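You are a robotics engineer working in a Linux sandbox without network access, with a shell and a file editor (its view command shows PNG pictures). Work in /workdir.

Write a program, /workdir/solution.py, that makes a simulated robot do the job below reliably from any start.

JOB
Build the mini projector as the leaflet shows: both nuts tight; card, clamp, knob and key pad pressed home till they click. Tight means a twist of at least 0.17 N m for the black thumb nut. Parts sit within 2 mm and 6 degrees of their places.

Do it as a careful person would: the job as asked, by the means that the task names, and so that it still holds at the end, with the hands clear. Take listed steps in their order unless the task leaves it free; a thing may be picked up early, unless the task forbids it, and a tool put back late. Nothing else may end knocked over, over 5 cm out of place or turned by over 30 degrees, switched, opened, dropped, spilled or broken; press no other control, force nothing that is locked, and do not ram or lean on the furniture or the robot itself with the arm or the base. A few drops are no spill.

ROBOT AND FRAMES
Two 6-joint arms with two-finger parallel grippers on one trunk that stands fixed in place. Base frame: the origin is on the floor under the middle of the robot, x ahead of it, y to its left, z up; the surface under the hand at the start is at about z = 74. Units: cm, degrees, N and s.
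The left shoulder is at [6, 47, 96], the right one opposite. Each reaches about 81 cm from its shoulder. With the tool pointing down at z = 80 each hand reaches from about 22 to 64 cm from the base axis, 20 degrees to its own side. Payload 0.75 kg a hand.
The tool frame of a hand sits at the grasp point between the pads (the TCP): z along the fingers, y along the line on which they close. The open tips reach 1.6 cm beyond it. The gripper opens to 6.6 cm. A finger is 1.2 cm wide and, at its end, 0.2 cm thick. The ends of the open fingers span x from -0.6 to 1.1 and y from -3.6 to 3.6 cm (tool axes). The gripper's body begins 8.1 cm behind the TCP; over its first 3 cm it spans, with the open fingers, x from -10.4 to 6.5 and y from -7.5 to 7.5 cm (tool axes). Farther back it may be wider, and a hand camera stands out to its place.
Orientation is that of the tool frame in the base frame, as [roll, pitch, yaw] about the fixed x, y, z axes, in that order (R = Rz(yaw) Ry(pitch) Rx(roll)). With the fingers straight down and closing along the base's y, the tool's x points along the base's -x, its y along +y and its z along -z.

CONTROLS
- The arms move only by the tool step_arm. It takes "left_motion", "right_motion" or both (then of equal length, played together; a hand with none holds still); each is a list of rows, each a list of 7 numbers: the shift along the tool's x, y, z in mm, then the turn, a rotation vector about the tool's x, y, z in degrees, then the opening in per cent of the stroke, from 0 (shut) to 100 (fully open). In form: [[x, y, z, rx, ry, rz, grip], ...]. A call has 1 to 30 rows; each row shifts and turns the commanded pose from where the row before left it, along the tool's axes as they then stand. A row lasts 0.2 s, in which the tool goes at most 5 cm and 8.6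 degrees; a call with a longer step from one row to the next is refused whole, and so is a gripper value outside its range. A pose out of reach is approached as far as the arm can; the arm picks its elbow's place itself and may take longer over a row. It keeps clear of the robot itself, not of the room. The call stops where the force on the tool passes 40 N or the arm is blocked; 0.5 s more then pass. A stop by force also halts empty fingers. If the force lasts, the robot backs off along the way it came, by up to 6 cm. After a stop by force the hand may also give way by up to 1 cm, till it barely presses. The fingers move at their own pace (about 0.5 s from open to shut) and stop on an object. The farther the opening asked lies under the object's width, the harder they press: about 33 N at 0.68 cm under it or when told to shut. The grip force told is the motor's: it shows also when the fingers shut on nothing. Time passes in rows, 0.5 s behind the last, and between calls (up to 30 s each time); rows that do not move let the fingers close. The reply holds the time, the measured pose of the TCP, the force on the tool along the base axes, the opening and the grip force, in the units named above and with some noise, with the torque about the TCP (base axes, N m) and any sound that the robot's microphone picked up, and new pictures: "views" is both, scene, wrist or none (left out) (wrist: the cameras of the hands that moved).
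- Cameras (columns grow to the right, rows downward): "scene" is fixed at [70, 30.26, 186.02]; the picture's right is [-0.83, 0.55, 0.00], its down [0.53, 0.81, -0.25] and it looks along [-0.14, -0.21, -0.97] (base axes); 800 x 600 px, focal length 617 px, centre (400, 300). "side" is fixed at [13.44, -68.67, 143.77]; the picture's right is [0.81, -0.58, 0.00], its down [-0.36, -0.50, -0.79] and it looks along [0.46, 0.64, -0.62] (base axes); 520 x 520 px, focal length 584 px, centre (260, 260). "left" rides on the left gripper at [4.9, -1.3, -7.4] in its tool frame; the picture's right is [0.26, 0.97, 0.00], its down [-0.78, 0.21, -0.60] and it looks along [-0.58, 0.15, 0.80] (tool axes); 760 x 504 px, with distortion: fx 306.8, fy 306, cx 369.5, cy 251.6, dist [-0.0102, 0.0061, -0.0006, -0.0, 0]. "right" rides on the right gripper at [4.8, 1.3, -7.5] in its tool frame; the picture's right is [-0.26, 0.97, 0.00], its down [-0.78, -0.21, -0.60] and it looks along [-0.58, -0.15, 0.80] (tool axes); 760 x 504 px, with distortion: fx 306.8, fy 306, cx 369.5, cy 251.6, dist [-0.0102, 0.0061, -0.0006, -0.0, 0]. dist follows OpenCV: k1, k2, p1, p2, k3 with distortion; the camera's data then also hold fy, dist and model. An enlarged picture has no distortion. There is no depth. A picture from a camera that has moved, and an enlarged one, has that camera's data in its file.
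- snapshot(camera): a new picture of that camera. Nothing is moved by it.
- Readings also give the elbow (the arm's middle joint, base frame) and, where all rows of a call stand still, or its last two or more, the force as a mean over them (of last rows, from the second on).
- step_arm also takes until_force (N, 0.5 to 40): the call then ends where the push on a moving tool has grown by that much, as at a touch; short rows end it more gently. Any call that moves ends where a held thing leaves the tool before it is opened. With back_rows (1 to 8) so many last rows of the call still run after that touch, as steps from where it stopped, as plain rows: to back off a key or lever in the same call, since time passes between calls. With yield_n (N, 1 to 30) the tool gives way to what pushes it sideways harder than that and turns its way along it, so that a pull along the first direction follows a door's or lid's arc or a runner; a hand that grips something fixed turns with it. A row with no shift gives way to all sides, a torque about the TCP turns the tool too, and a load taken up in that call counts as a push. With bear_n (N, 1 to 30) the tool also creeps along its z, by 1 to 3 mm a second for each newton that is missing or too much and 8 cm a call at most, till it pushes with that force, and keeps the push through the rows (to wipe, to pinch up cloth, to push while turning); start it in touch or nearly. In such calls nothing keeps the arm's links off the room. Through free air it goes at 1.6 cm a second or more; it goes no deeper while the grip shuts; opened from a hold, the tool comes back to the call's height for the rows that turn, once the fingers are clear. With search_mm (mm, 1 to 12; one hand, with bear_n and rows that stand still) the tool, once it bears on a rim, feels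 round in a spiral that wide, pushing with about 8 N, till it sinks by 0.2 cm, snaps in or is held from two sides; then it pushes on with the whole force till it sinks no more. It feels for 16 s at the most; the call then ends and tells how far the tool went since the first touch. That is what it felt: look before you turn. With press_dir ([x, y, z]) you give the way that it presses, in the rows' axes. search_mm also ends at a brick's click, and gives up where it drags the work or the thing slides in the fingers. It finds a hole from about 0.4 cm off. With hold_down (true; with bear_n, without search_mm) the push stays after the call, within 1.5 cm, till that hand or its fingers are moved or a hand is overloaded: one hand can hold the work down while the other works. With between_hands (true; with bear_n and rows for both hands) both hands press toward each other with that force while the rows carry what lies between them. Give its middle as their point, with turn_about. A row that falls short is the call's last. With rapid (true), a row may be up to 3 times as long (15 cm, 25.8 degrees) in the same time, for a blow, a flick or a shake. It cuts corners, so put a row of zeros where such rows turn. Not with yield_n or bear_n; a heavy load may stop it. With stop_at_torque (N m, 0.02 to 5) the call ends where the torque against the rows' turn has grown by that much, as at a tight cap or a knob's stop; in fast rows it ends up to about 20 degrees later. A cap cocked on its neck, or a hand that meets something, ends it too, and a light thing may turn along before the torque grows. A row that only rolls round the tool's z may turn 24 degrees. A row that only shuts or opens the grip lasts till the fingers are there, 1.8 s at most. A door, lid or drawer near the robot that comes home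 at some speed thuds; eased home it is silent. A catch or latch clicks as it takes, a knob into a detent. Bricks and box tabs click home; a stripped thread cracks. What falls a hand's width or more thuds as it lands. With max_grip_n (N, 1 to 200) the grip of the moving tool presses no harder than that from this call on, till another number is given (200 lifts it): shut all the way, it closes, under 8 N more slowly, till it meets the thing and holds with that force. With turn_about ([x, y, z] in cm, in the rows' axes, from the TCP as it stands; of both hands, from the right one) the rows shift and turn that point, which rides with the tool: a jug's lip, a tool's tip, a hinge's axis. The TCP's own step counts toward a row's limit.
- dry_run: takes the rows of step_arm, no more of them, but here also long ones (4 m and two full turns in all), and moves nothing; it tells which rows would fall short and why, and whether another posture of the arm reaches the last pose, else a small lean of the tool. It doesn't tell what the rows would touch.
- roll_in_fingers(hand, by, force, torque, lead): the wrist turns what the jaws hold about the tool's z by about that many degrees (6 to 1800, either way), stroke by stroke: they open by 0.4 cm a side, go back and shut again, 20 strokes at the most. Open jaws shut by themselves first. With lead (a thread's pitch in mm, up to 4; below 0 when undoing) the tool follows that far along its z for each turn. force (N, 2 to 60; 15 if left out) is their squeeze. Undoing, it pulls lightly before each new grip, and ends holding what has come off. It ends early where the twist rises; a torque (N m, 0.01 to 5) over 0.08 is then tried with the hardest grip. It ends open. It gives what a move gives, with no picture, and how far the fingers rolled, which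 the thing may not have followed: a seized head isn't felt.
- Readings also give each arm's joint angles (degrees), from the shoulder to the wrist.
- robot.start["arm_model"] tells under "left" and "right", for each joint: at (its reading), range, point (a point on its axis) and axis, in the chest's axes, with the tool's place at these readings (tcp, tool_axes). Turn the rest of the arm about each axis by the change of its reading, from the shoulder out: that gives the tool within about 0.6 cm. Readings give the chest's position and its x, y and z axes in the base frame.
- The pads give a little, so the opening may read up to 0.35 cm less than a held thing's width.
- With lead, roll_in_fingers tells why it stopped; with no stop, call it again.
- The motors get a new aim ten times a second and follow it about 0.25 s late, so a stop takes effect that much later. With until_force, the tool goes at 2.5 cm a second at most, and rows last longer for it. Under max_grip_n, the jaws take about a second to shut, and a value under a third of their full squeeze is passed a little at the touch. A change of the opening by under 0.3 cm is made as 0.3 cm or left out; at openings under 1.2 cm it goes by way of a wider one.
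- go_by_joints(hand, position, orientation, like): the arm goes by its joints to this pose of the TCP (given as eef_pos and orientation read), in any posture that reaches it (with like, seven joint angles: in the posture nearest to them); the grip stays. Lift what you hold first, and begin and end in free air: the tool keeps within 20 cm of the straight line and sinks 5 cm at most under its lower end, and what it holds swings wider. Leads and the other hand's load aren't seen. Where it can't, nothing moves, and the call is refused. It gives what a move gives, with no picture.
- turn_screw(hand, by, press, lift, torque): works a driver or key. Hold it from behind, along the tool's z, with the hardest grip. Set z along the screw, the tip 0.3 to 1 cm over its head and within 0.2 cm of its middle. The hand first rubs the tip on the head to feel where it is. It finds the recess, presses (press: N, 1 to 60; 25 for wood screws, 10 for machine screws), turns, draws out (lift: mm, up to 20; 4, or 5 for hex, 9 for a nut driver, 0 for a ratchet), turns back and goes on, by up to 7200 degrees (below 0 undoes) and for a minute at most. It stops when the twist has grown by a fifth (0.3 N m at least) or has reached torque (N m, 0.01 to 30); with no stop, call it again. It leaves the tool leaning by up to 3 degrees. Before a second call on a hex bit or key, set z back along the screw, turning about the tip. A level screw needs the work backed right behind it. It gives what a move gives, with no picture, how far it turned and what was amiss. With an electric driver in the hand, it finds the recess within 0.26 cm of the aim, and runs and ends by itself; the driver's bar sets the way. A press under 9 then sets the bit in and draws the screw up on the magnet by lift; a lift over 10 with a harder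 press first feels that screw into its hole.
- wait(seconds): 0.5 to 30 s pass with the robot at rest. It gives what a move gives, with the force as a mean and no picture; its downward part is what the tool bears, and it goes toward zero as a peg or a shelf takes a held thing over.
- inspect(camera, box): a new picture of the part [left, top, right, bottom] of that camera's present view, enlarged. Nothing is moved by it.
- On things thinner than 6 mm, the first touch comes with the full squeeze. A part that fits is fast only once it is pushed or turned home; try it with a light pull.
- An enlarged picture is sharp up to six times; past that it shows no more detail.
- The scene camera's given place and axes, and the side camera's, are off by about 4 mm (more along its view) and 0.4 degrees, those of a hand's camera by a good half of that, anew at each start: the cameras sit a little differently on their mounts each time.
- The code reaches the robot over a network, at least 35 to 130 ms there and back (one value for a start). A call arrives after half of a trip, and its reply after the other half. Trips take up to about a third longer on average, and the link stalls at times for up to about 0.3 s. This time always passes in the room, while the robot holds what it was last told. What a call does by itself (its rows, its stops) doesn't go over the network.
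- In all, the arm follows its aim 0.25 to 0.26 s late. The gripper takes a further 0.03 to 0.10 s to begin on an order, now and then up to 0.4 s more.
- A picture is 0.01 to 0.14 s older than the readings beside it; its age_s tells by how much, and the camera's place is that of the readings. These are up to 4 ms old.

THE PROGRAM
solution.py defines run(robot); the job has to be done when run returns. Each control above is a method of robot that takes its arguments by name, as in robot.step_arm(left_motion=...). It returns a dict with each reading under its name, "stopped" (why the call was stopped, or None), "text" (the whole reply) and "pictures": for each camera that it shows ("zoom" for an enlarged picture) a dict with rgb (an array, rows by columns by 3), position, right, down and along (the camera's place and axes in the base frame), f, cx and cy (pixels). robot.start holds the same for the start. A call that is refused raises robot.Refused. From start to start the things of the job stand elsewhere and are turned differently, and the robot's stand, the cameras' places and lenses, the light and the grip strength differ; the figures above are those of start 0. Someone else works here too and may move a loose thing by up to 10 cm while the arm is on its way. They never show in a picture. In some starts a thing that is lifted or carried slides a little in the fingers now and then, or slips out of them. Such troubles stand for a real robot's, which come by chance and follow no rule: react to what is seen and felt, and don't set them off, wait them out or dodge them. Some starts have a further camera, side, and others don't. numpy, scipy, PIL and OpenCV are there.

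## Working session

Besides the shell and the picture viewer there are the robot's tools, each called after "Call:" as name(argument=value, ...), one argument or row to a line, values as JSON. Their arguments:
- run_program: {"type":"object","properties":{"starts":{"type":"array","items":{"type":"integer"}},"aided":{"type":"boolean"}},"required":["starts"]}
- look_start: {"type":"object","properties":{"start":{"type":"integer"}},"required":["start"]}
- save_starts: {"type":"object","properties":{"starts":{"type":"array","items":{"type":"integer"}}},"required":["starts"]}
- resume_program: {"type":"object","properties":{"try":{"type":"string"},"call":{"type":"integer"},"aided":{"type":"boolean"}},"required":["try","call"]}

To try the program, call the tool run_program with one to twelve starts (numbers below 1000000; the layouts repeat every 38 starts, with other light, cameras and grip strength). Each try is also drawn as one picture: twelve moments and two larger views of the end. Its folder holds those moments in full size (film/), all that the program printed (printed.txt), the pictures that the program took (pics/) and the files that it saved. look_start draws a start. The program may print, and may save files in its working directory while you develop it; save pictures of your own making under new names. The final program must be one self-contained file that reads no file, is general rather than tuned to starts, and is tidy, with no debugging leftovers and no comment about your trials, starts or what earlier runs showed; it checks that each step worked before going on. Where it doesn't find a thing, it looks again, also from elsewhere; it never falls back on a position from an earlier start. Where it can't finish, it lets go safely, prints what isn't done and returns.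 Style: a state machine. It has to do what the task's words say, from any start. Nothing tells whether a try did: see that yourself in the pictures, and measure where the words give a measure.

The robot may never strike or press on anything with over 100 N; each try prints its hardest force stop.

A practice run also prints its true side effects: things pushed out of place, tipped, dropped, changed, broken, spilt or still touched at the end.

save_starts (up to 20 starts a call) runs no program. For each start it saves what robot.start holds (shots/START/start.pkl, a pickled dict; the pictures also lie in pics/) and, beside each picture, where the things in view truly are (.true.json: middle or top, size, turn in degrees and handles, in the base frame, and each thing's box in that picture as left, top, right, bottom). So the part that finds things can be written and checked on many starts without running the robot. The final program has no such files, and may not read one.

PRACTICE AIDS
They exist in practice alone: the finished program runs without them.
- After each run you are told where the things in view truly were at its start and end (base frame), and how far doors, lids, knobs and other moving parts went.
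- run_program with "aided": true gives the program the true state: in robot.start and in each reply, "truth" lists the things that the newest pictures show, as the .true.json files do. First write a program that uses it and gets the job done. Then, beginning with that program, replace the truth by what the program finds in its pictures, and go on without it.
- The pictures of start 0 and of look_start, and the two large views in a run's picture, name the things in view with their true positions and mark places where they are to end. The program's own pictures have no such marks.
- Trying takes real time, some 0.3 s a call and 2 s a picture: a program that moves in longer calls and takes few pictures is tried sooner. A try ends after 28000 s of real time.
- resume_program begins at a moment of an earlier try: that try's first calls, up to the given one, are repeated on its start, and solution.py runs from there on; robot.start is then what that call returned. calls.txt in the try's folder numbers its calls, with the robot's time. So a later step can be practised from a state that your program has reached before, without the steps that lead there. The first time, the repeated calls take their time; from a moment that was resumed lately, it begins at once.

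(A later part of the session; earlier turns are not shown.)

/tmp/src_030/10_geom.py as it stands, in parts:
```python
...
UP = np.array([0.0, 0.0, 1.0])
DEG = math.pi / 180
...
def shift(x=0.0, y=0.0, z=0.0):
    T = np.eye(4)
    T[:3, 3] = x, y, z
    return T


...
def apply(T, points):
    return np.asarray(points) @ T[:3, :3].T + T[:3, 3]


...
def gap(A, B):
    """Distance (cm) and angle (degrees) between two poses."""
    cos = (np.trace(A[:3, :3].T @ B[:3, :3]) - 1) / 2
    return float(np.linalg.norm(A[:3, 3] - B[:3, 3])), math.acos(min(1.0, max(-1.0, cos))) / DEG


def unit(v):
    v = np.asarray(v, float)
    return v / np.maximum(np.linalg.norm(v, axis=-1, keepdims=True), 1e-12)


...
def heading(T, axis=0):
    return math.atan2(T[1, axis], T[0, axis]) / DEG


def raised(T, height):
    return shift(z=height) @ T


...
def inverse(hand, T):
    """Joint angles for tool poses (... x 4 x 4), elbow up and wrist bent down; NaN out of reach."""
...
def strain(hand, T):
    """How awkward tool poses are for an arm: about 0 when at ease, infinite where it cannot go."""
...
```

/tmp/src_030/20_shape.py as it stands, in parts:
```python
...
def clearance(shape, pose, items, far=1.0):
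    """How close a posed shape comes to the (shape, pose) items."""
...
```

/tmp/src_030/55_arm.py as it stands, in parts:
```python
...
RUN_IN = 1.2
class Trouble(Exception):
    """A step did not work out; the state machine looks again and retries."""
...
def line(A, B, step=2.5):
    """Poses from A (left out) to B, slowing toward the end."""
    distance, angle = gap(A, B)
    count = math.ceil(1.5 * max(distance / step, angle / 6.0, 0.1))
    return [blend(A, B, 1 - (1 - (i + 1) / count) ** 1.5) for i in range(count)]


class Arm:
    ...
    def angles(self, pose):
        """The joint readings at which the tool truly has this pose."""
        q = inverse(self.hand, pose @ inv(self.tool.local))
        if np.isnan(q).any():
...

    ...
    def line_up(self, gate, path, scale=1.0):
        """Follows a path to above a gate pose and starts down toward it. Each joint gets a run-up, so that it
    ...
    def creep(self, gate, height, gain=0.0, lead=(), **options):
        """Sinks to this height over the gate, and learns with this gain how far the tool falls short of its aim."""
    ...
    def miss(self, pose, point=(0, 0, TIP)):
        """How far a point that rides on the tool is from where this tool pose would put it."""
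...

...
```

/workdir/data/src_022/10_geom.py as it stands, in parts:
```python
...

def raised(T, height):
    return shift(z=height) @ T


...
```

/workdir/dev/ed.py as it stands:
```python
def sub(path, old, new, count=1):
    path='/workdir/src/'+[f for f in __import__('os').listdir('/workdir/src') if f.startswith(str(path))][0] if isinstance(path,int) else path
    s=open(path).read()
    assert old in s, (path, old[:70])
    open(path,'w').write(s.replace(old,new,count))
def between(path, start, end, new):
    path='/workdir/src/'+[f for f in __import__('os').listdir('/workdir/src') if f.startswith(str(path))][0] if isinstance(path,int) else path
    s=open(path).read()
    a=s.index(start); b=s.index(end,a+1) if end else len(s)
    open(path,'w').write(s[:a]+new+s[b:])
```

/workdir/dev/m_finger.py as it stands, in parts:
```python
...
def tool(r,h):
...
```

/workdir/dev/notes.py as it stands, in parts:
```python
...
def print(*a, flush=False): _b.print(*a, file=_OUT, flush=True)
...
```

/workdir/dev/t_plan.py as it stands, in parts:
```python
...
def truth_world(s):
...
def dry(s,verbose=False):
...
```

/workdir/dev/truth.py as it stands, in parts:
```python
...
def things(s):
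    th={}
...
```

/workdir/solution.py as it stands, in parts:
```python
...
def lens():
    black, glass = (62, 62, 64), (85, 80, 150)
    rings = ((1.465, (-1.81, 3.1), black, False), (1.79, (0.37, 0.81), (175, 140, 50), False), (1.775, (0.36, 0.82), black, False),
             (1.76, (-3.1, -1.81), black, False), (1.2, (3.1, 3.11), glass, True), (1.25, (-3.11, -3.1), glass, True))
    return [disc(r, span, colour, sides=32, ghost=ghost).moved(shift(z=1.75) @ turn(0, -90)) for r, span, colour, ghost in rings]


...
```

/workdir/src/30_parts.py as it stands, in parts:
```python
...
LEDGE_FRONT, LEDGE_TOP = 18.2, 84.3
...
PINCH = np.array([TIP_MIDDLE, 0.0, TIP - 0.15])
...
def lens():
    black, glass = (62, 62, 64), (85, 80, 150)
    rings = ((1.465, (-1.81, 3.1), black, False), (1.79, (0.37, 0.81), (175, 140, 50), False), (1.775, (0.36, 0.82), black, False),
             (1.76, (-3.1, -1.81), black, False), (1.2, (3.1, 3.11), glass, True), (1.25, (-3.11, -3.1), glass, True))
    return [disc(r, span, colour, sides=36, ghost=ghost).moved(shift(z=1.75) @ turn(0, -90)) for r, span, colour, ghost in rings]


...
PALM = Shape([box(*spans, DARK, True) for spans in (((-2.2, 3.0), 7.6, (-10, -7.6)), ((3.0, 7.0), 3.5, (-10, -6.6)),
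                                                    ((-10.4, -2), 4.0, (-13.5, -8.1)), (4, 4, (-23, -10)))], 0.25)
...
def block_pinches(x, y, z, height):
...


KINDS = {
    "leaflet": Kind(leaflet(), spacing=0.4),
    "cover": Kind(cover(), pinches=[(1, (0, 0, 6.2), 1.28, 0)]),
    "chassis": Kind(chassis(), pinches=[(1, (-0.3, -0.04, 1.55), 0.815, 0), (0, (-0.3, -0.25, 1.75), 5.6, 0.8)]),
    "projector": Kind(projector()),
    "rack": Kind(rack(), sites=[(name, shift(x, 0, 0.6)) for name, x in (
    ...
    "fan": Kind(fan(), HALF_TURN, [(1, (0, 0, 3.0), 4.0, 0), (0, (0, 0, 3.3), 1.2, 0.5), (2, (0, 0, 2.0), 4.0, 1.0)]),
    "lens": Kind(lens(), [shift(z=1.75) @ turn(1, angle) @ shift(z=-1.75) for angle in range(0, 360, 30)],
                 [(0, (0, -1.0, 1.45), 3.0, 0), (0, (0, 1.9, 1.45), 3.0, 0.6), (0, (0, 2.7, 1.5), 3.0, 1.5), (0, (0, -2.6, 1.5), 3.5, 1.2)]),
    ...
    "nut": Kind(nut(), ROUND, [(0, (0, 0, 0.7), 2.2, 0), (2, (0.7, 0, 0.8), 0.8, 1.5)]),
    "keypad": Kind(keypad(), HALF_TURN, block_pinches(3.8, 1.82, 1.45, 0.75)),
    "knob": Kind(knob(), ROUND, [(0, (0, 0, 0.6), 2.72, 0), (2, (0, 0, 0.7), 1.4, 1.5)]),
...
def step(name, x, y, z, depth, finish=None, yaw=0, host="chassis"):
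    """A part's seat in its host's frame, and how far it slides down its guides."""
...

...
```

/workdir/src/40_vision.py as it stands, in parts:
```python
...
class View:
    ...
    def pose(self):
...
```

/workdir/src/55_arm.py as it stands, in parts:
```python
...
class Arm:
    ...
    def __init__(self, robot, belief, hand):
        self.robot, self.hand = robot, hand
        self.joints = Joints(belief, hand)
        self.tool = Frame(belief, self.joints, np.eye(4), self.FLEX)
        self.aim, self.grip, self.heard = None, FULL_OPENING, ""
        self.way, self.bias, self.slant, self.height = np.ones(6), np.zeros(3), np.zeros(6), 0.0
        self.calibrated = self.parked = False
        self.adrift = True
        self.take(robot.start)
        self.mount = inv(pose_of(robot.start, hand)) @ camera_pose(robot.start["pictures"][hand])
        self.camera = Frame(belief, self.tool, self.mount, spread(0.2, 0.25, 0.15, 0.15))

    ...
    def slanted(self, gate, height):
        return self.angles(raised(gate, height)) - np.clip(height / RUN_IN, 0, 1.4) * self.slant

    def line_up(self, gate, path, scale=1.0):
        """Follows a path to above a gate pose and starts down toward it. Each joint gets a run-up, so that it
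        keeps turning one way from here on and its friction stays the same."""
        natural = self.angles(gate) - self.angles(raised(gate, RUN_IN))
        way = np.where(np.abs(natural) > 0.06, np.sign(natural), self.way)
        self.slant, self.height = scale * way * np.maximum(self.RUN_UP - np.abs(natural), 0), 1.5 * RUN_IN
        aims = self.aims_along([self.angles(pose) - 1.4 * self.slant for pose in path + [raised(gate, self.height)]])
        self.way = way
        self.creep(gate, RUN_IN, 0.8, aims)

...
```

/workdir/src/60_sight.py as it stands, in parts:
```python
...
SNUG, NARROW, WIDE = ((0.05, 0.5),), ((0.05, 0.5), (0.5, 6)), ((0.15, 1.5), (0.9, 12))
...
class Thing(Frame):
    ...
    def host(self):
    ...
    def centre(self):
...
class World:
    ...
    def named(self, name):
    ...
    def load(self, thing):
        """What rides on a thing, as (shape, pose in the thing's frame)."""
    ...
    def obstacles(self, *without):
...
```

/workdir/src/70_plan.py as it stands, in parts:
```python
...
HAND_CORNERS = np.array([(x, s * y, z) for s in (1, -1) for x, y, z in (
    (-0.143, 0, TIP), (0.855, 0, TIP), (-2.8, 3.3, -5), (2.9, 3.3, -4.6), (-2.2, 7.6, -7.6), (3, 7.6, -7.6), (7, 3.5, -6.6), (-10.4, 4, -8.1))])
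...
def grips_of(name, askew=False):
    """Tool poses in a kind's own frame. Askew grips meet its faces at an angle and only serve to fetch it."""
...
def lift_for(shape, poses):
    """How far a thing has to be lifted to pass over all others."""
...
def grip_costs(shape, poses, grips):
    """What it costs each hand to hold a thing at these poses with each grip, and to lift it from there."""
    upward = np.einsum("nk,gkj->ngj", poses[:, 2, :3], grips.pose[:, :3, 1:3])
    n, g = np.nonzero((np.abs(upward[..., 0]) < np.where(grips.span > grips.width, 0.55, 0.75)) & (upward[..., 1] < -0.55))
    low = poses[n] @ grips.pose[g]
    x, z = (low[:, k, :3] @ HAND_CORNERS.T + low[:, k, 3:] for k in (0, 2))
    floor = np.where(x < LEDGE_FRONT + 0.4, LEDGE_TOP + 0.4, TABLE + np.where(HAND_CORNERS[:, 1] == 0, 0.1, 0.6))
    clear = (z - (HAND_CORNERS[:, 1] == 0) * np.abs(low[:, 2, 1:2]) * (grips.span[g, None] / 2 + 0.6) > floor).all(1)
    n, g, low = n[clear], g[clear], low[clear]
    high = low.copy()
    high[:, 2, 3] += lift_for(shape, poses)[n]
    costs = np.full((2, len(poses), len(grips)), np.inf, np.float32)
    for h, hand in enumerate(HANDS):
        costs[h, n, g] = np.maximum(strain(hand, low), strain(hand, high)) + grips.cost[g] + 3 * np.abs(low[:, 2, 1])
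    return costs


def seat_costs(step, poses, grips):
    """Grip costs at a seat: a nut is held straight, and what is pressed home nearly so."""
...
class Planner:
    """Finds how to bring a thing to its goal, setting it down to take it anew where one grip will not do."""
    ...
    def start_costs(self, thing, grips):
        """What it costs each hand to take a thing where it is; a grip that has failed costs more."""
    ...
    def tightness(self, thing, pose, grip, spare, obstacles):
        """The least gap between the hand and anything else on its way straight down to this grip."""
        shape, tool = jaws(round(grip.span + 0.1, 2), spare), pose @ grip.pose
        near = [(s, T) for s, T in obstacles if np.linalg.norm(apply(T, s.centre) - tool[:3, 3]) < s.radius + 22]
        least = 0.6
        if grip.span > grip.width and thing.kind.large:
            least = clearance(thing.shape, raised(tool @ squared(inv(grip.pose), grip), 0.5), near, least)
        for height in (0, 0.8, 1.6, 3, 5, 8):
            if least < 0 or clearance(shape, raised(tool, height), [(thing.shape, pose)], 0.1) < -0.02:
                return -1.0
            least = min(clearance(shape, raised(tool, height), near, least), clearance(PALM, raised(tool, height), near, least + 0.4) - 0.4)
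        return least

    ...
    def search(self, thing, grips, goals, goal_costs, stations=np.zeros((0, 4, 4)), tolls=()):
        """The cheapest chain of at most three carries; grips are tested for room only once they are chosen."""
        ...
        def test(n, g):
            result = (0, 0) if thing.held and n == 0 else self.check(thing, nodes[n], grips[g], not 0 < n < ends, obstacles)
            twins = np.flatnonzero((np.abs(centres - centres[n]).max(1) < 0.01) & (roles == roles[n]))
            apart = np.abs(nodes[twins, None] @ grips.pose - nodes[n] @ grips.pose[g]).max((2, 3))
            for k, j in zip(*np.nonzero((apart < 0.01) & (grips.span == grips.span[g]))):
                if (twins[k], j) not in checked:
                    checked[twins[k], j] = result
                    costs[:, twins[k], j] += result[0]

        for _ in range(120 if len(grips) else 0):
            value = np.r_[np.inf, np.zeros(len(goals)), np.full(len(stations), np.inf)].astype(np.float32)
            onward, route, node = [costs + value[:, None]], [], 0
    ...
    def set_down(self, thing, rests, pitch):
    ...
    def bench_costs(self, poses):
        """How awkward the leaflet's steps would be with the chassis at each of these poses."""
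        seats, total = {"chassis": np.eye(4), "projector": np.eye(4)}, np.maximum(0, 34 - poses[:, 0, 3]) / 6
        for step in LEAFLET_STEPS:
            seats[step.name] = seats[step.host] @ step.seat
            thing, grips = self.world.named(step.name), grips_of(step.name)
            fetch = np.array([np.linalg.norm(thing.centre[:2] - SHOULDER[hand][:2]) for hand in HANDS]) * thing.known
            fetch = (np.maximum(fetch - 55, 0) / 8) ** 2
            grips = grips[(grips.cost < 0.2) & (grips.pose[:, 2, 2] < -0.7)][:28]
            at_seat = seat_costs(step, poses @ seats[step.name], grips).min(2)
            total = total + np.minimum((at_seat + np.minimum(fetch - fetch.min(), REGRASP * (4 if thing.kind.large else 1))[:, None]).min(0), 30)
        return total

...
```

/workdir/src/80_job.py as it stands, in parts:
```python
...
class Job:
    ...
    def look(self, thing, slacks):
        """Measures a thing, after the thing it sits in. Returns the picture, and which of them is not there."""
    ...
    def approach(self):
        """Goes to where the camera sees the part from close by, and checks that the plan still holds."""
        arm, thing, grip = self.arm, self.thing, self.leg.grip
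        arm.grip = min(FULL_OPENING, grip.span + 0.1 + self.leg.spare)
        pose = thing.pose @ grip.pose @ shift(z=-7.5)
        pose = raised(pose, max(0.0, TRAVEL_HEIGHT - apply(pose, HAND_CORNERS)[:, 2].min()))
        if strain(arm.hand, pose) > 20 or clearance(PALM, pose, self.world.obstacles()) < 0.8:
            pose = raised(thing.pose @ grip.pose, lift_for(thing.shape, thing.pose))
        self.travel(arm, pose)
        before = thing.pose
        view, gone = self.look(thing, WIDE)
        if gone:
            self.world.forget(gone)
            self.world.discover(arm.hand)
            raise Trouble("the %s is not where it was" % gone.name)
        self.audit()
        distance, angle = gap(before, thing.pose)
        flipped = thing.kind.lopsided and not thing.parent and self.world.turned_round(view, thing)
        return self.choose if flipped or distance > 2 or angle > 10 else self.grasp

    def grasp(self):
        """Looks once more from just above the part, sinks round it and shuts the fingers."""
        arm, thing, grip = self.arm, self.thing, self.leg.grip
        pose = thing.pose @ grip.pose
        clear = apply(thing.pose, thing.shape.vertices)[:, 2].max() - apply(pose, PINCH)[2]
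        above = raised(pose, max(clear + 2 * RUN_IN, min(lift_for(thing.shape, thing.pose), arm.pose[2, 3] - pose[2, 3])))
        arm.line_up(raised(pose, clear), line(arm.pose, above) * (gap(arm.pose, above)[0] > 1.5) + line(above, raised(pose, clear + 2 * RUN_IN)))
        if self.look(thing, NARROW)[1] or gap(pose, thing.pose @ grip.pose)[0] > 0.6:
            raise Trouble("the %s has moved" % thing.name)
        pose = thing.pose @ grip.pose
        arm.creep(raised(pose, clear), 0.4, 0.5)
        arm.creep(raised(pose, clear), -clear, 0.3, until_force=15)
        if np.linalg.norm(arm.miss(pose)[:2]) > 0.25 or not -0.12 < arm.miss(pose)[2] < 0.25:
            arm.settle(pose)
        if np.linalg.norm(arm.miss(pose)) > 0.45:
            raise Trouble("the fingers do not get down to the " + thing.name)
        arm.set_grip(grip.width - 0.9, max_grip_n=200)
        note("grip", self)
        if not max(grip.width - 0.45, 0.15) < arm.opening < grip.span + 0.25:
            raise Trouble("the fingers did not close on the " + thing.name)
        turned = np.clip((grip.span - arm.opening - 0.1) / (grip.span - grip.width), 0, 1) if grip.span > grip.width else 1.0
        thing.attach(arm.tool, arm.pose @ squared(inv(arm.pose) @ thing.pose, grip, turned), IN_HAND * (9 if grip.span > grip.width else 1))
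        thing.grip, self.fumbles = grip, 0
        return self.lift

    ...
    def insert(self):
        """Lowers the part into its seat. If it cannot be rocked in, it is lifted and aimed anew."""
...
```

```bash
cd /workdir/dev; cat > /tmp/d1.py <<'EOF'
import sys; sys.path.insert(0,'/workdir/dev')
from t_plan import *
import t_plan
name=sys.argv[2]
orig=Planner.to_seat; done=[0]
def ts(self,thing,step,host):
    r=orig(self,thing,step,host)
    if thing.name==name and r[0]>11 and done[0]<1:
        done[0]+=1
        grips=self.grips(thing); goals=host.pose@step.seat@np.array(thing.kind.twins); gc=seat_costs(step,goals,grips); ob=self.world.obstacles(thing)
        print('thing',thing.centre.round(1),heading(thing.pose),thing.pose[2,2],'goal',goals[0][:3,3].round(1),'min goal cost',gc.min((1,2)),'start',self.start_costs(thing,grips).min((1,2)))
        for h in (0,1):
            idx=np.argsort(gc[h,0])[:6]; print(' seat',h,[(round(float(gc[h,0,g]),1),round(self.tightness(thing,goals[0],grips[g],.4,ob),2)) for g in idx])
            sc=self.start_costs(thing,grips)[h,0]; idx=np.argsort(sc)[:6]; print(' start',h,[(round(float(sc[g]),1),round(self.tightness(thing,thing.pose,grips[g],.7,ob),2)) for g in idx])
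        n=[0]; oc=self.check
        def ck(*a): n[0]+=1; return oc(*a)
        self.check=ck
        print(self.search(thing,grips,goals,gc)[0],n); n[0]=0
        print(self.search(thing,grips,goals,gc,*self.set_down(thing,thing.kind.rests[:1],4.0))[0],n)
        print([(t.name,t.centre[:2].round(0)) for t in self.world.things if t.known and not t.parent and np.linalg.norm(t.centre-thing.centre)<20])
    return r
Planner.to_seat=ts
dry(int(sys.argv[1]))
EOF
export OMP_NUM_THREADS=1 OPENBLAS_NUM_THREADS=1; for a in "10 nut" "13 keypad" "18 lens" "20 keypad" "23 nut"; do python /tmp/d1.py $a 2>&1 | cut -c1-300 | sed 's/np.float[0-9]*//g; s/array//g'; done
```

```text
thing [ 24.2 -27.5  74.6] 5.0 1.0 goal [42.3  7.  80.1] min goal cost [0.015   inf] start [  inf 0.118]
 seat 0 [(0.0, 0.55), (0.0, 0.55), (0.0, 0.55), (0.0, 0.55), (0.0, 0.55), (0.0, 0.55)]
 start 0 [(inf, -1.05), (inf, 0.45), (inf, 0.32), (inf, 0.6), (inf, 0.6), (inf, 0.6)]
 seat 1 [(inf, -1.0), (inf, -1.0), (inf, -1.0), (inf, -1.0), (inf, -1.0), (inf, -1.0)]
 start 1 [(0.1, 0.14), (0.1, 0.6), (0.3, 0.6), (0.5, 0.6), (0.5, 0.6), (0.5, 0.6)]
inf [0]
inf [283]
[('cradle', ([ 32., -10.])), ('nut', ([ 24., -28.])), ('keypad', ([ 24., -20.]))]
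10 | bench(34,2,0) 4 | nut(40,-42) 12 r0~ | nut(28,-36) 12 r0~ | nut(28,-36) 12 r0~ | nut(28,-36) 12 r0~ | nut(28,-36) 12 r0~ | legs 31 22s []
thing [ 36.  -36.   74.8] 0.0 1.0 goal [41.9  3.  80.1] min goal cost [0.254 1.082] start [inf  0.]
 seat 0 [(0.3, 0.0), (0.3, 0.01), (0.3, 0.0), (0.3, 0.02), (0.5, 0.1), (0.5, 0.1)]
 start 0 [(inf, 0.6), (inf, 0.6), (inf, 0.6), (inf, 0.6), (inf, 0.6), (inf, 0.6)]
 seat 1 [(1.1, -1.0), (1.1, -1.0), (1.4, -1.0), (1.6, 0.01), (1.6, 0.0), (2.3, -1.0)]
 start 1 [(0.0, 0.6), (0.0, 0.6), (0.0, 0.6), (0.1, 0.6), (0.1, 0.6), (0.1, 0.6)]
inf [24]
inf [297]
[('keypad', ([ 36., -36.]))]
13 | bench(38,-0,-90) 6 | board(66,9) 11 l38~ | lens(68,-9) 16 r45~ | keypad(36,-36) inf  | legs 31 10s []
thing [66.4  8.5 75.8] 135.0 1.0 goal [49.4  4.8 75.6] min goal cost [0.698 2.732] start [inf inf]
 seat 0 [(0.7, -1.0), (0.8, -1.0), (1.0, -1.0), (1.0, -1.0), (1.1, -1.0), (1.1, -1.0)]
 start 0 [(inf, -1.0), (inf, 0.15), (inf, -1.0), (inf, -1.0), (inf, -1.0), (inf, -1.0)]
 seat 1 [(2.7, -1.0), (2.8, -1.0), (2.9, -1.0), (3.0, -1.0), (3.2, -1.0), (3.2, -1.0)]
 start 1 [(inf, -1.0), (inf, 0.15), (inf, -1.0), (inf, -1.0), (inf, -1.0), (inf, -1.0)]
inf [0]
inf [0]
[('leaflet', ([82.,  9.])), ('lens', ([66.,  8.]))]
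18 | bench(42,6,30) 7 | lens(66,8) inf  | legs 22 6s ['knob']
thing [ 28.  -28.   74.8] 0.0 1.0 goal [38.9  3.4 80.1] min goal cost [0.046 0.555] start [inf  0.]
 seat 0 [(0.0, 0.1), (0.1, 0.1), (0.1, 0.1), (0.2, 0.02), (0.3, 0.0), (0.3, 0.0)]
 start 0 [(inf, 0.4), (inf, 0.03), (inf, -1.45), (inf, -1.85), (inf, -1.0), (inf, -1.0)]
 seat 1 [(0.6, 0.0), (0.9, 0.0), (1.1, -1.0), (1.5, -1.0), (2.3, -1.0), (2.5, -1.0)]
 start 1 [(0.0, 0.6), (0.0, 0.6), (0.0, 0.6), (0.1, 0.6), (0.1, 0.6), (0.1, 0.6)]
inf [26]
inf [264]
[('cradle', ([ 37., -12.])), ('keypad', ([ 28., -28.])), ('knob', ([ 28., -36.]))]
20 | bench(34,4,-135) 4 | clamp(52,3) 11 l25+l52+l0 | keypad(28,-28) inf  | legs 27 11s []
thing [36.  -4.  74.6] 90.0 1.0 goal [19.3 11.4 80.1] min goal cost [ 0. inf] start [0.142 0.   ]
 seat 0 [(0.0, -1.0), (0.0, -1.0), (0.0, -1.0), (0.0, -1.0), (0.0, -1.0), (0.0, -1.0)]
 start 0 [(0.1, -1.0), (0.2, -1.0), (0.2, -1.0), (0.3, -1.0), (0.3, -1.0), (0.5, -1.0)]
 seat 1 [(inf, -1.0), (inf, -1.0), (inf, -1.0), (inf, -1.0), (inf, -1.0), (inf, -1.0)]
 start 1 [(0.0, -1.0), (0.0, -1.0), (0.0, 0.56), (0.0, -1.0), (0.0, 0.6), (0.0, -1.0)]
inf [16]
inf [51]
[('projector', ([28.,  6.])), ('cradle', ([ 33., -10.])), ('keypad', ([47.,  6.])), ('nut', ([36., -4.]))]
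23 | bench(28,6,-63) 5 | clamp(20,-13) 14 r38+l45+l0 | nut(36,-4) inf  | legs 26 11s ['knob']
```

```bash
cd /workdir/dev; cat > /tmp/e4.py <<'EOF'
import sys; sys.path.insert(0,'/workdir/dev')
from ed import *
sub(30,'block_pinches(3.8, 1.82, 1.45, 0.75)','block_pinches(3.8, 1.82, 1.45, 0.9)')
sub(70,'''                    costs[:, twins[k], j] += result[0]

        for _ in range(120 if''','''                    costs[:, twins[k], j] += result[0]
            tolls[twins] += min(result[0], 1) / 4

        for _ in range(250 if''')
sub(70,'''        seats, total = {"chassis": np.eye(4), "projector": np.eye(4)}, np.maximum(0, 34 - poses[:, 0, 3]) / 6
''','''        seats, nearest = {"chassis": np.eye(4), "projector": np.eye(4)}, poses[:, 0, 3] - np.abs(poses[:, 0, :2]) @ KINDS["chassis"].shape.high[:2]
        total = np.maximum(0, 34 - poses[:, 0, 3]) / 6 + 3 * np.maximum(0, LEDGE_FRONT + 4.5 - nearest)
''')
sub(70,'0.55, 0.75)) & (upward[..., 1] < -0.55))','0.6, 0.8)) & (upward[..., 1] < -0.48))')
sub(30,'for angle in range(0, 360, 30)],','for angle in np.arange(0, 360, 22.5)],')
sub(30,'sides=36, ghost','sides=32, ghost')
EOF
python /tmp/e4.py; export OMP_NUM_THREADS=1 OPENBLAS_NUM_THREADS=1; (python t_plan.py "range(0,38,2)" > /tmp/p0.txt 2>&1 &  python t_plan.py "range(1,38,2)" > /tmp/p1.txt 2>&1; wait); cat /tmp/p0.txt /tmp/p1.txt | sort -n | cut -c1-330 | sed 's/\[.*//' | awk -F'|' '{printf "%s;  ", $0} NR%3==0 {print ""}'
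```

```text
0 | bench(34,6,-135) 3 | legs 22 3s ;  1 | bench(32,19,-86) 6 | legs 25 5s ;  2 | bench(34,8,-150) 3 | legs 23 4s ;  
3 | bench(36,4,-120) 2 | legs 21 4s ;  4 | bench(34,4,-135) 3 | legs 22 4s ;  5 | bench(34,2,0) 2 | legs 22 5s ;  
6 | >lens(64,3) 13 l37~ | bench(38,4,-90) 4 | legs 26 4s ;  7 | bench(38,2,-90) 3 | legs 21 3s ;  8 | bench(36,2,-105) 5 | legs 24 4s ;  
9 | bench(30,8,-90) 3 | legs 25 4s ;  10 | bench(34,2,0) 4 | legs 24 8s ;  11 | bench(30,2,-90) 3 | legs 24 3s ;  
12 | bench(32,-4,-105) 4 | legs 23 3s ;  13 | bench(38,-0,-90) 6 | board(66,9) 11 l38~ | lens(68,-9) 15 r38~ | legs 26 4s ;  14 | bench(36,4,-120) 5 | legs 24 5s ;  
15 | bench(32,-2,0) 3 | legs 20 2s ;  16 | bench(34,-2,-60) 4 | legs 21 3s ;  17 | bench(32,-4,-75) 2 | legs 25 3s ;  
18 | bench(42,6,30) 7 | lens(66,8) inf  | legs 21 6s ;  19 | bench(36,4,-105) 3 | legs 24 4s ;  20 | bench(34,4,-135) 4 | clamp(52,3) 11 l25+l52+l0 | legs 24 5s ;  
21 | bench(34,4,-120) 4 | legs 24 3s ;  22 | bench(34,-2,-60) 2 | legs 20 2s ;  23 | bench(32,6,-90) 3 | clamp(20,-13) 14 r38+l52+l0 | legs 22 3s ;  
24 | bench(38,4,-90) 6 | legs 24 2s ;  25 | bench(42,14,-120) 4 | cover(69,-23) 17 r30~ | legs 26 4s ;  26 | >lens(21,14) 12 l19~ | bench(40,8,-120) 7 | legs 25 3s ;  
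27 | bench(30,-0,-90) 4 | legs 21 3s ;  28 | bench(34,4,60) 5 | legs 24 5s ;  29 | bench(36,2,-90) 3 | legs 24 2s ;  
30 | bench(34,2,0) 4 | legs 23 7s ;  31 | bench(34,4,-120) 2 | legs 21 5s ;  32 | bench(34,6,-165) 1 | legs 22 3s ;  
33 | bench(34,4,-120) 1 | legs 21 4s ;  34 | bench(34,0,0) 4 | legs 21 4s ;  35 | bench(38,4,180) 7 | legs 26 5s ;  
36 | bench(34,-2,-60) 2 | legs 21 3s ;  37 | bench(32,8,-105) 3 | legs 20 2s ;  
```

```bash
cd /workdir/dev; cat > /tmp/d2.py <<'EOF'
import sys; sys.path.insert(0,'/workdir/dev')
from t_plan import *
w=truth_world(18); P=Planner(w); t=w.named('lens'); print(t.pose.round(2)); print([(x.name,x.centre.round(0)) for x in w.things if x.known and not x.parent])
print([ (x['name'],x['centre'],x['yaw'],x['tilt']) for x in things(18) if 'lens' in x['name']])
ob=w.obstacles(t)
for askew in (False,True):
    g=grips_of('lens',askew); c=grip_costs(t.shape,t.pose[None],g)[:,0]; print(len(g),np.isfinite(c).sum(1))
    low=t.pose@g.pose; s=strain('left',low); hi=strain('left',shift(z=9)@low); ok=np.isfinite(s)&np.isfinite(hi)&(low[:,2,2]<-0.3)
    for i in np.flatnonzero(ok)[np.argsort(np.maximum(s,hi)[ok])][:8]:
        print('  strain %.1f %.1f lean %.0f tilt %.2f cost %.1f tight %.2f'%(s[i],hi[i],math.acos(-low[i,2,2])/DEG,low[i,2,1],c[0,i],P.tightness(t,t.pose,g[i],.7,ob)),inverse('left',low[i]).round(0))
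st=pickle.load(open('/workdir/shots/18/start.pkl','rb')); print([j['range'] for j in st['arm_model']['left']['joints']] if 'joints' in st['arm_model']['left'] else st['arm_model']['left'])
EOF
python /tmp/d2.py 2>&1 | cut -c1-900| sed 's/np.float[0-9]*//g; s/array//g'
```

```text
[[-0.71 -0.71  0.   66.4 ]
 [ 0.71 -0.71  0.    8.5 ]
 [ 0.    0.    1.   74.04]
 [ 0.    0.    0.    1.  ]]
[('leaflet', ([82.,  9., 86.])), ('cover', ([ 70., -30.,  77.])), ('chassis', ([51.,  5., 78.])), ('rack', ([57., 32., 75.])), ('stand', ([46., 26., 75.])), ('cradle', ([46., -9., 75.])), ('board', ([38., 20., 75.])), ('speaker', ([71., 38., 75.])), ('funnel', ([49., 38., 76.])), ('lamp', ([69., 20., 76.])), ('fan', ([35., 14., 76.])), ('lens', ([66.,  8., 76.])), ('clamp', ([37.,  1., 75.])), ('nut', ([ 54., -40.,  75.])), ('keypad', ([ 54., -27.,  75.])), ('nut', ([ 40., -42.,  75.]))]
[('grooved lens plate', [56.6, 38.0, 76.8], -90.0, 0), ('grooved lens plate', [56.7, 26.0, 76.8], -90.0, 0), ('projector lens', [66.4, 8.5, 75.8], 135.0, 0), ('yellow lens clamp', [37.4, 0.7, 74.6], 55.0, 90)]
2048 [0 0]
  strain 1.8 1.8 lean 45 tilt 0.71 cost inf tight -1.00 [  32.   63.   53.   26.   21. -123.]
  strain 1.8 1.8 lean 46 tilt -0.71 cost inf tight -1.00 [ 36.  63.  55. -19.  17. 102.]
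  strain 1.8 1.8 lean 46 tilt 0.71 cost inf tight -1.00 [ 37.  63.  55. -21.  17. -76.]
  strain 1.8 1.8 lean 45 tilt -0.71 cost inf tight -1.00 [32. 64. 52. 26. 22. 56.]
  strain 1.9 1.8 lean 45 tilt 0.71 cost inf tight -1.00 [  31.   64.   52.   26.   22. -124.]
  strain 1.9 1.8 lean 46 tilt -0.71 cost inf tight -1.00 [ 35.  63.  54. -17.  17. 100.]
  strain 1.9 1.8 lean 46 tilt 0.71 cost inf tight -1.00 [ 36.  63.  54. -19.  17. -78.]
  strain 1.9 1.9 lean 45 tilt -0.71 cost inf tight -1.00 [31. 64. 51. 27. 23. 55.]
22528 [8 0]
  strain 1.7 1.7 lean 43 tilt -0.68 cost inf tight -1.00 [ 36.  64.  51. -15.  23. 112.]
  strain 1.8 1.8 lean 43 tilt 0.68 cost inf tight -1.00 [ 37.  64.  51. -15.  23. -67.]
  strain 1.8 1.8 lean 45 tilt 0.71 cost inf tight -1.00 [  32.   63.   54.   26.   21. -124.]
  strain 1.8 1.8 lean 43 tilt -0.68 cost inf tight -1.00 [ 35.  64.  51. -13.  23. 110.]
  strain 1.8 1.8 lean 40 tilt -0.61 cost inf tight 0.45 [ 36.  65.  47. -10.  28. 122.]
  strain 1.8 1.8 lean 45 tilt -0.50 cost inf tight -1.00 [ 32.  64.  53.  27.  21. 100.]
  strain 1.8 1.8 lean 45 tilt -0.71 cost inf tight -1.00 [32. 63. 53. 27. 21. 55.]
  strain 1.8 1.8 lean 45 tilt 0.71 cost inf tight -1.00 [  31.   64.   53.   27.   21. -125.]
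{'at': [50.85, 11.62, 0.0, 82.92, 0.01, 86.69, 50.73], 'range': [[-175.0, 175.0], [-104.0, 70.0], [0.0, 0.0], [2.0, 178.0], [-175.0, 175.0], [-105.0, 126.0], [-175.0, 175.0]], 'point': [[6.0, 47.0, -4.8], [6.0, 47.0, 0.0], [6.0, 47.0, 0.0], [13.5, 37.79, 28.19], [26.08, 22.33, 26.6], [32.38, 14.6, 25.81], [32.23, 14.77, 15.34]], 'axis': [[0.0, 0.0, -1.0], [0.7755, 0.6313, 0.0], [0.0, 0.0, 0.0], [0.7755, 0.6313, 0.0], [-0.6293, 0.7731, 0.0792], [0.7755, 0.6313, -0.0002], [0.0137, -0.0165, 0.9998]], 'slides': [False, False, False, False, False, False, False], 'tcp': [32.11, 14.93, 5.84], 'tool_axes': [[-0.9999, 0.0013, 0.013], [0.0015, 0.9999, 0.0165], [-0.0129, 0.0165, -0.9998]]}
```

```bash
cd /workdir/dev; python - <<'EOF'
from ed import *
sub(70,'np.where(grips.span > grips.width, 0.6, 0.8))','0.7)')
sub(30,'for angle in np.arange(0, 360, 22.5)],','for angle in range(0, 360, 30)],')
sub(30,'sides=32, ghost','sides=36, ghost')
EOF
export OMP_NUM_THREADS=1 OPENBLAS_NUM_THREADS=1; python /tmp/d2.py 2>&1 | cut -c1-200| sed 's/np.float[0-9]*//g; s/array//g' | tail -11 | head -10; python t_plan.py "[18,6,13,25,26]" | cut -c1-250
```

```text
  strain 5.1 3.5 lean 61 tilt -0.87 cost inf tight -1.00 [26. 67. 55. 88. 29. -8.]
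16896 [2 0]
  strain 1.8 1.8 lean 45 tilt 0.71 cost inf tight -1.00 [  32.   63.   54.   26.   21. -124.]
  strain 1.8 1.8 lean 39 tilt 0.35 cost inf tight -1.00 [  36.   65.   47.   -5.   29. -138.]
  strain 1.8 1.8 lean 45 tilt 0.71 cost inf tight -1.00 [  32.   63.   53.   26.   21. -123.]
  strain 1.8 1.8 lean 45 tilt -0.71 cost inf tight -1.00 [32. 63. 53. 27. 21. 55.]
  strain 1.8 1.8 lean 45 tilt 0.71 cost inf tight -1.00 [  31.   64.   53.   27.   21. -125.]
  strain 1.8 1.8 lean 45 tilt 0.71 cost inf tight -1.00 [  32.   63.   53.   25.   21. -123.]
  strain 1.8 1.8 lean 46 tilt -0.71 cost inf tight -1.00 [ 36.  62.  56. -20.  17. 103.]
  strain 1.8 1.8 lean 46 tilt 0.71 cost inf tight -1.00 [ 37.  62.  56. -22.  17. -75.]
18 | bench(42,6,30) 7 | lens(66,8) inf  | legs 21 6s ['knob']
6 | >lens(64,3) 14 l43~ | bench(38,4,-90) 4 | legs 26 4s ['keypad']
13 | bench(38,-0,-90) 6 | board(66,9) 11 l38~ | lens(68,-9) 16 r45~ | legs 26 4s []
25 | bench(42,14,-120) 4 | cover(69,-23) 17 r30~ | legs 26 4s ['knob']
26 | >lens(21,14) 12 l19~ | bench(40,8,-120) 7 | legs 25 3s []
```

```bash
cd /workdir/dev; python - <<'EOF'
from ed import *
sub(30,'for angle in range(0, 360, 30)],','for angle in range(0, 360, 15)],')
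sub(30,'sides=36, ghost','sides=24, ghost')
EOF
cat >> /tmp/d2.py <<'EOF'
print('finite')
for askew in (False,True):
    g=grips_of('lens',askew); low=t.pose@g.pose; s=np.maximum(strain('left',low),strain('left',shift(z=9)@low))
    z=low[:,2,:3]@HAND_CORNERS.T+low[:,2,3:]; zz=(z-(HAND_CORNERS[:,1]==0)*np.abs(low[:,2,1:2])*(g.span[:,None]/2+.5)).min(1)-74
    ok=np.flatnonzero(np.isfinite(s)&(zz>0.0))
    for i in ok[np.argsort(-zz[ok])][:14]:
        print('  strain %.1f lean %.0f tilt %.2f floor %.2f span %.1f tight %.2f %.2f'%(s[i],math.acos(-low[i,2,2])/DEG,low[i,2,1],zz[i],g.span[i],P.tightness(t,t.pose,g[i],.7,ob),P.tightness(t,t.pose,g[i],min(1.6,6.6-g.span[i]).round(1),ob)),inverse('left',low[i]).round(0), apply(g.pose[i],PINCH).round(1))
    print()
EOF
export OMP_NUM_THREADS=1 OPENBLAS_NUM_THREADS=1; python /tmp/d2.py 2>&1 | cut -c1-200| sed 's/np.float[0-9]*//g; s/array//g' | sed -n '/^finite/,$p'
```

```text
finite
Traceback (most recent call last):
  File "/tmp/d2.py", line 18, in <module>
    print('  strain %.1f lean %.0f tilt %.2f floor %.2f span %.1f tight %.2f %.2f'%(s[i],math.acos(-low[i,2,2])/DEG,low[i,2,1],zz[i],g.span[i],P.tightness(t,t.pose,g[i],.7,ob),P.tightness(t,t.pose,g[i
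                                                                                                                                                                                                        
AttributeError: 'float' object has no attribute 'round'
```

```bash
cd /workdir/dev; sed -i 's/min(1.6,6.6-g.span\[i\]).round(1)/round(min(1.6,6.6-g.span[i]),1)/' /tmp/d2.py; export OMP_NUM_THREADS=1 OPENBLAS_NUM_THREADS=1; python /tmp/d2.py 2>&1 | cut -c1-200| sed 's/np.float[0-9]*//g; s/array//g' | sed -n '/^finite/,$p'
```

```text
finite
  strain 1.8 lean 45 tilt 0.71 floor 0.09 span 3.0 tight -1.00 -1.00 [  32.   63.   53.   26.   21. -123.] [-0.2  2.7  1.6]
  strain 1.8 lean 45 tilt -0.71 floor 0.09 span 3.0 tight -1.00 -1.00 [32. 64. 52. 26. 22. 56.] [-0.2  2.7  1.6]
  strain 2.6 lean 45 tilt 0.71 floor 0.05 span 3.0 tight -1.00 -1.00 [  29.   66.   48.   28.   25. -127.] [-0.2 -1.   1.5]
  strain 3.0 lean 45 tilt -0.71 floor 0.05 span 3.0 tight -1.00 -1.00 [28. 67. 46. 28. 26. 52.] [-0.2 -1.   1.5]
  strain 1.9 lean 45 tilt -0.71 floor 0.05 span 3.0 tight -1.00 -1.00 [31. 64. 51. 27. 23. 55.] [-0.2  1.9  1.5]
  strain 1.9 lean 45 tilt 0.71 floor 0.05 span 3.0 tight -1.00 -1.00 [  31.   64.   52.   26.   22. -124.] [-0.2  1.9  1.5]
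  strain 3.9 lean 46 tilt 0.71 floor 0.01 span 3.0 tight -1.00 -1.00 [  28.   68.   45.   44.   35. -142.] [-0.2  2.7  1.6]
  strain 1.8 lean 46 tilt -0.71 floor 0.01 span 3.0 tight -1.00 -1.00 [ 36.  63.  55. -19.  17. 102.] [-0.2  2.7  1.6]
  strain 4.6 lean 46 tilt -0.71 floor 0.01 span 3.0 tight -1.00 -1.00 [27. 69. 42. 44. 36. 39.] [-0.2  2.7  1.6]
  strain 1.8 lean 46 tilt 0.71 floor 0.01 span 3.0 tight -1.00 -1.00 [ 37.  63.  55. -21.  17. -76.] [-0.2  2.7  1.6]

  strain 2.9 lean 49 tilt -0.18 floor 0.49 span 5.4 tight -1.00 -1.00 [ 41.  66.  49. -50.  30.  81.] [-0.1  2.7  1.5]
  strain 3.7 lean 49 tilt -0.18 floor 0.44 span 5.4 tight -1.00 -1.00 [ 37.  67.  46. -45.  29.  75.] [-0.1 -1.   1.5]
  strain 3.1 lean 49 tilt -0.18 floor 0.44 span 5.4 tight -1.00 -1.00 [ 40.  66.  48. -49.  30.  80.] [-0.1  1.9  1.5]
  strain 4.7 lean 43 tilt -0.48 floor 0.15 span 3.4 tight -1.00 -1.00 [ 41.  69.  40. -36.  38. 100.] [-0.1  2.7  1.5]
  strain 4.9 lean 43 tilt 0.48 floor 0.14 span 3.4 tight -1.00 -1.00 [ 41.  69.  40. -37.  38. -79.] [-0.1  2.7  1.5]
  strain 3.5 lean 37 tilt -0.43 floor 0.12 span 4.2 tight -1.00 -1.00 [36. 67. 41. -9. 35. 59.] [-0.1  2.7  1.5]
  strain 2.8 lean 37 tilt 0.43 floor 0.12 span 4.2 tight -1.00 -1.00 [  36.   67.   43.  -10.   34. -120.] [-0.1  2.7  1.5]
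  strain 4.0 lean 37 tilt -0.43 floor 0.08 span 4.2 tight -1.00 -1.00 [35. 68. 40. -8. 36. 58.] [-0.2  1.9  1.5]
  strain 4.9 lean 37 tilt 0.43 floor 0.07 span 4.2 tight -1.00 -1.00 [  33.   69.   38.   -5.   36. -126.] [-0.2 -1.   1.5]
  strain 3.2 lean 37 tilt 0.43 floor 0.07 span 4.2 tight -1.00 -1.00 [  36.   67.   42.   -9.   34. -121.] [-0.2  1.9  1.5]
  strain 2.1 lean 47 tilt -0.43 floor 0.05 span 4.2 tight -1.00 -1.00 [ 40.  65.  51. -43.  26.  94.] [-0.1  2.7  1.5]
  strain 2.3 lean 39 tilt -0.35 floor 0.05 span 5.4 tight -1.00 -1.00 [35. 66. 45. -5. 30. 41.] [-0.1  2.7  1.5]
  strain 1.8 lean 39 tilt 0.35 floor 0.05 span 5.4 tight -1.00 -1.00 [  36.   65.   47.   -5.   29. -138.] [-0.1  2.7  1.5]
  strain 2.9 lean 47 tilt -0.43 floor 0.01 span 4.2 tight -1.00 -1.00 [ 36.  66.  48. -38.  25.  86.] [-0.2 -1.   1.5]
```

```bash
cd /workdir/dev; cat > /tmp/e5.py <<'EOF'
import sys; sys.path.insert(0,'/workdir/dev')
from ed import *
sub(30,'for angle in range(0, 360, 15)],','for angle in range(0, 360, 20)],')
sub(30,'sides=24, ghost','sides=36, ghost')
sub(10,'''def raised(T, height):
    return shift(z=height) @ T
''','''def raised(T, height, way=UP):
    return shift(*height * way) @ T


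def way_out(tool):
    """The steepest way up that runs along the fingers' faces."""
    return unit(UP - tool[2, 1] * tool[:3, 1])
''')
sub(70,'''            if least < 0 or clearance(shape, raised(tool, height), [(thing.shape, pose)], 0.1) < -0.02:
                return -1.0
            least = min(clearance(shape, raised(tool, height), near, least), clearance(PALM, raised(tool, height), near, least + 0.4) - 0.4)
''','''            above = raised(tool, height, way_out(tool))
            if least < 0 or clearance(shape, above, [(thing.shape, pose)], 0.1) < -0.02:
                return -1.0
            least = min(clearance(shape, above, near, least), clearance(PALM, above, near, least + 0.4) - 0.4)
''')
sub(70,'on its way straight down to this grip','on its way down to this grip')
sub(70,'(grips.span[g, None] / 2 + 0.6) > floor','(grips.span[g, None] / 2 + 0.45) > floor')
sub(55,'''        return self.angles(raised(gate, height)) - np.clip''','''        return self.angles(raised(gate, height, self.up)) - np.clip''')
sub(55,'def line_up(self, gate, path, scale=1.0):','def line_up(self, gate, path, scale=1.0, up=UP):')
sub(55,'''        natural = self.angles(gate) - self.angles(raised(gate, RUN_IN))
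''','''        self.up, natural = up, self.angles(gate) - self.angles(raised(gate, RUN_IN, up))
''')
sub(55,'path + [raised(gate, self.height)]]','path + [raised(gate, self.height, up)]]')
sub(55,'''        self.way, self.bias, self.slant, self.height = np.ones(6), np.zeros(3), np.zeros(6), 0.0
''','''        self.way, self.bias, self.slant, self.height, self.up = np.ones(6), np.zeros(3), np.zeros(6), 0.0, UP
''')
between(80,'''        pose = thing.pose @ grip.pose
        clear = apply(''','''        if np.linalg.norm(arm.miss(pose)[:2]) > 0.25''','''        pose = thing.pose @ grip.pose
        up = way_out(pose)
        clear = ((apply(thing.pose, thing.shape.vertices) - apply(pose, PINCH)) @ up).max()
        gate = raised(pose, clear, up)
        above = raised(gate, max(2 * RUN_IN, min(lift_for(thing.shape, thing.pose) - clear, arm.pose[2, 3] - gate[2, 3])), up)
        arm.line_up(gate, line(arm.pose, above) * (gap(arm.pose, above)[0] > 1.5) + line(above, raised(gate, 2 * RUN_IN, up)), up=up)
        if self.look(thing, NARROW)[1] or gap(pose, thing.pose @ grip.pose)[0] > 0.6:
            raise Trouble("the %s has moved" % thing.name)
        pose = thing.pose @ grip.pose
        arm.creep(raised(pose, clear, up), 0.4, 0.5)
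        arm.creep(raised(pose, clear, up), -clear, 0.3, until_force=15)
''')
EOF
python /tmp/e5.py;  export OMP_NUM_THREADS=1 OPENBLAS_NUM_THREADS=1; python t_plan.py "[18,6,13,25,26,20,23]" | cut -c1-250;  python t_plan.py "[18]" v | grep -o "lens[^|]*"
```

```text
18 | bench(42,6,30) 7 | legs 21 4s ['knob']
6 | bench(38,4,-90) 4 | legs 25 5s ['keypad']
13 | bench(38,-0,-90) 6 | board(66,9) 11 l38~ | lens(68,-9) 15 r37~ | legs 26 4s []
25 | bench(42,14,-120) 4 | cover(69,-23) 17 r30~ | legs 25 4s ['knob']
26 | bench(40,8,-120) 7 | legs 24 4s []
20 | bench(34,4,-135) 4 | clamp(52,3) 11 l25+l52+l0 | legs 24 5s []
23 | bench(32,6,-90) 3 | clamp(20,-13) 14 r38+l52+l0 | legs 22 3s ['knob']
lens(66,8) 7 l12 
```

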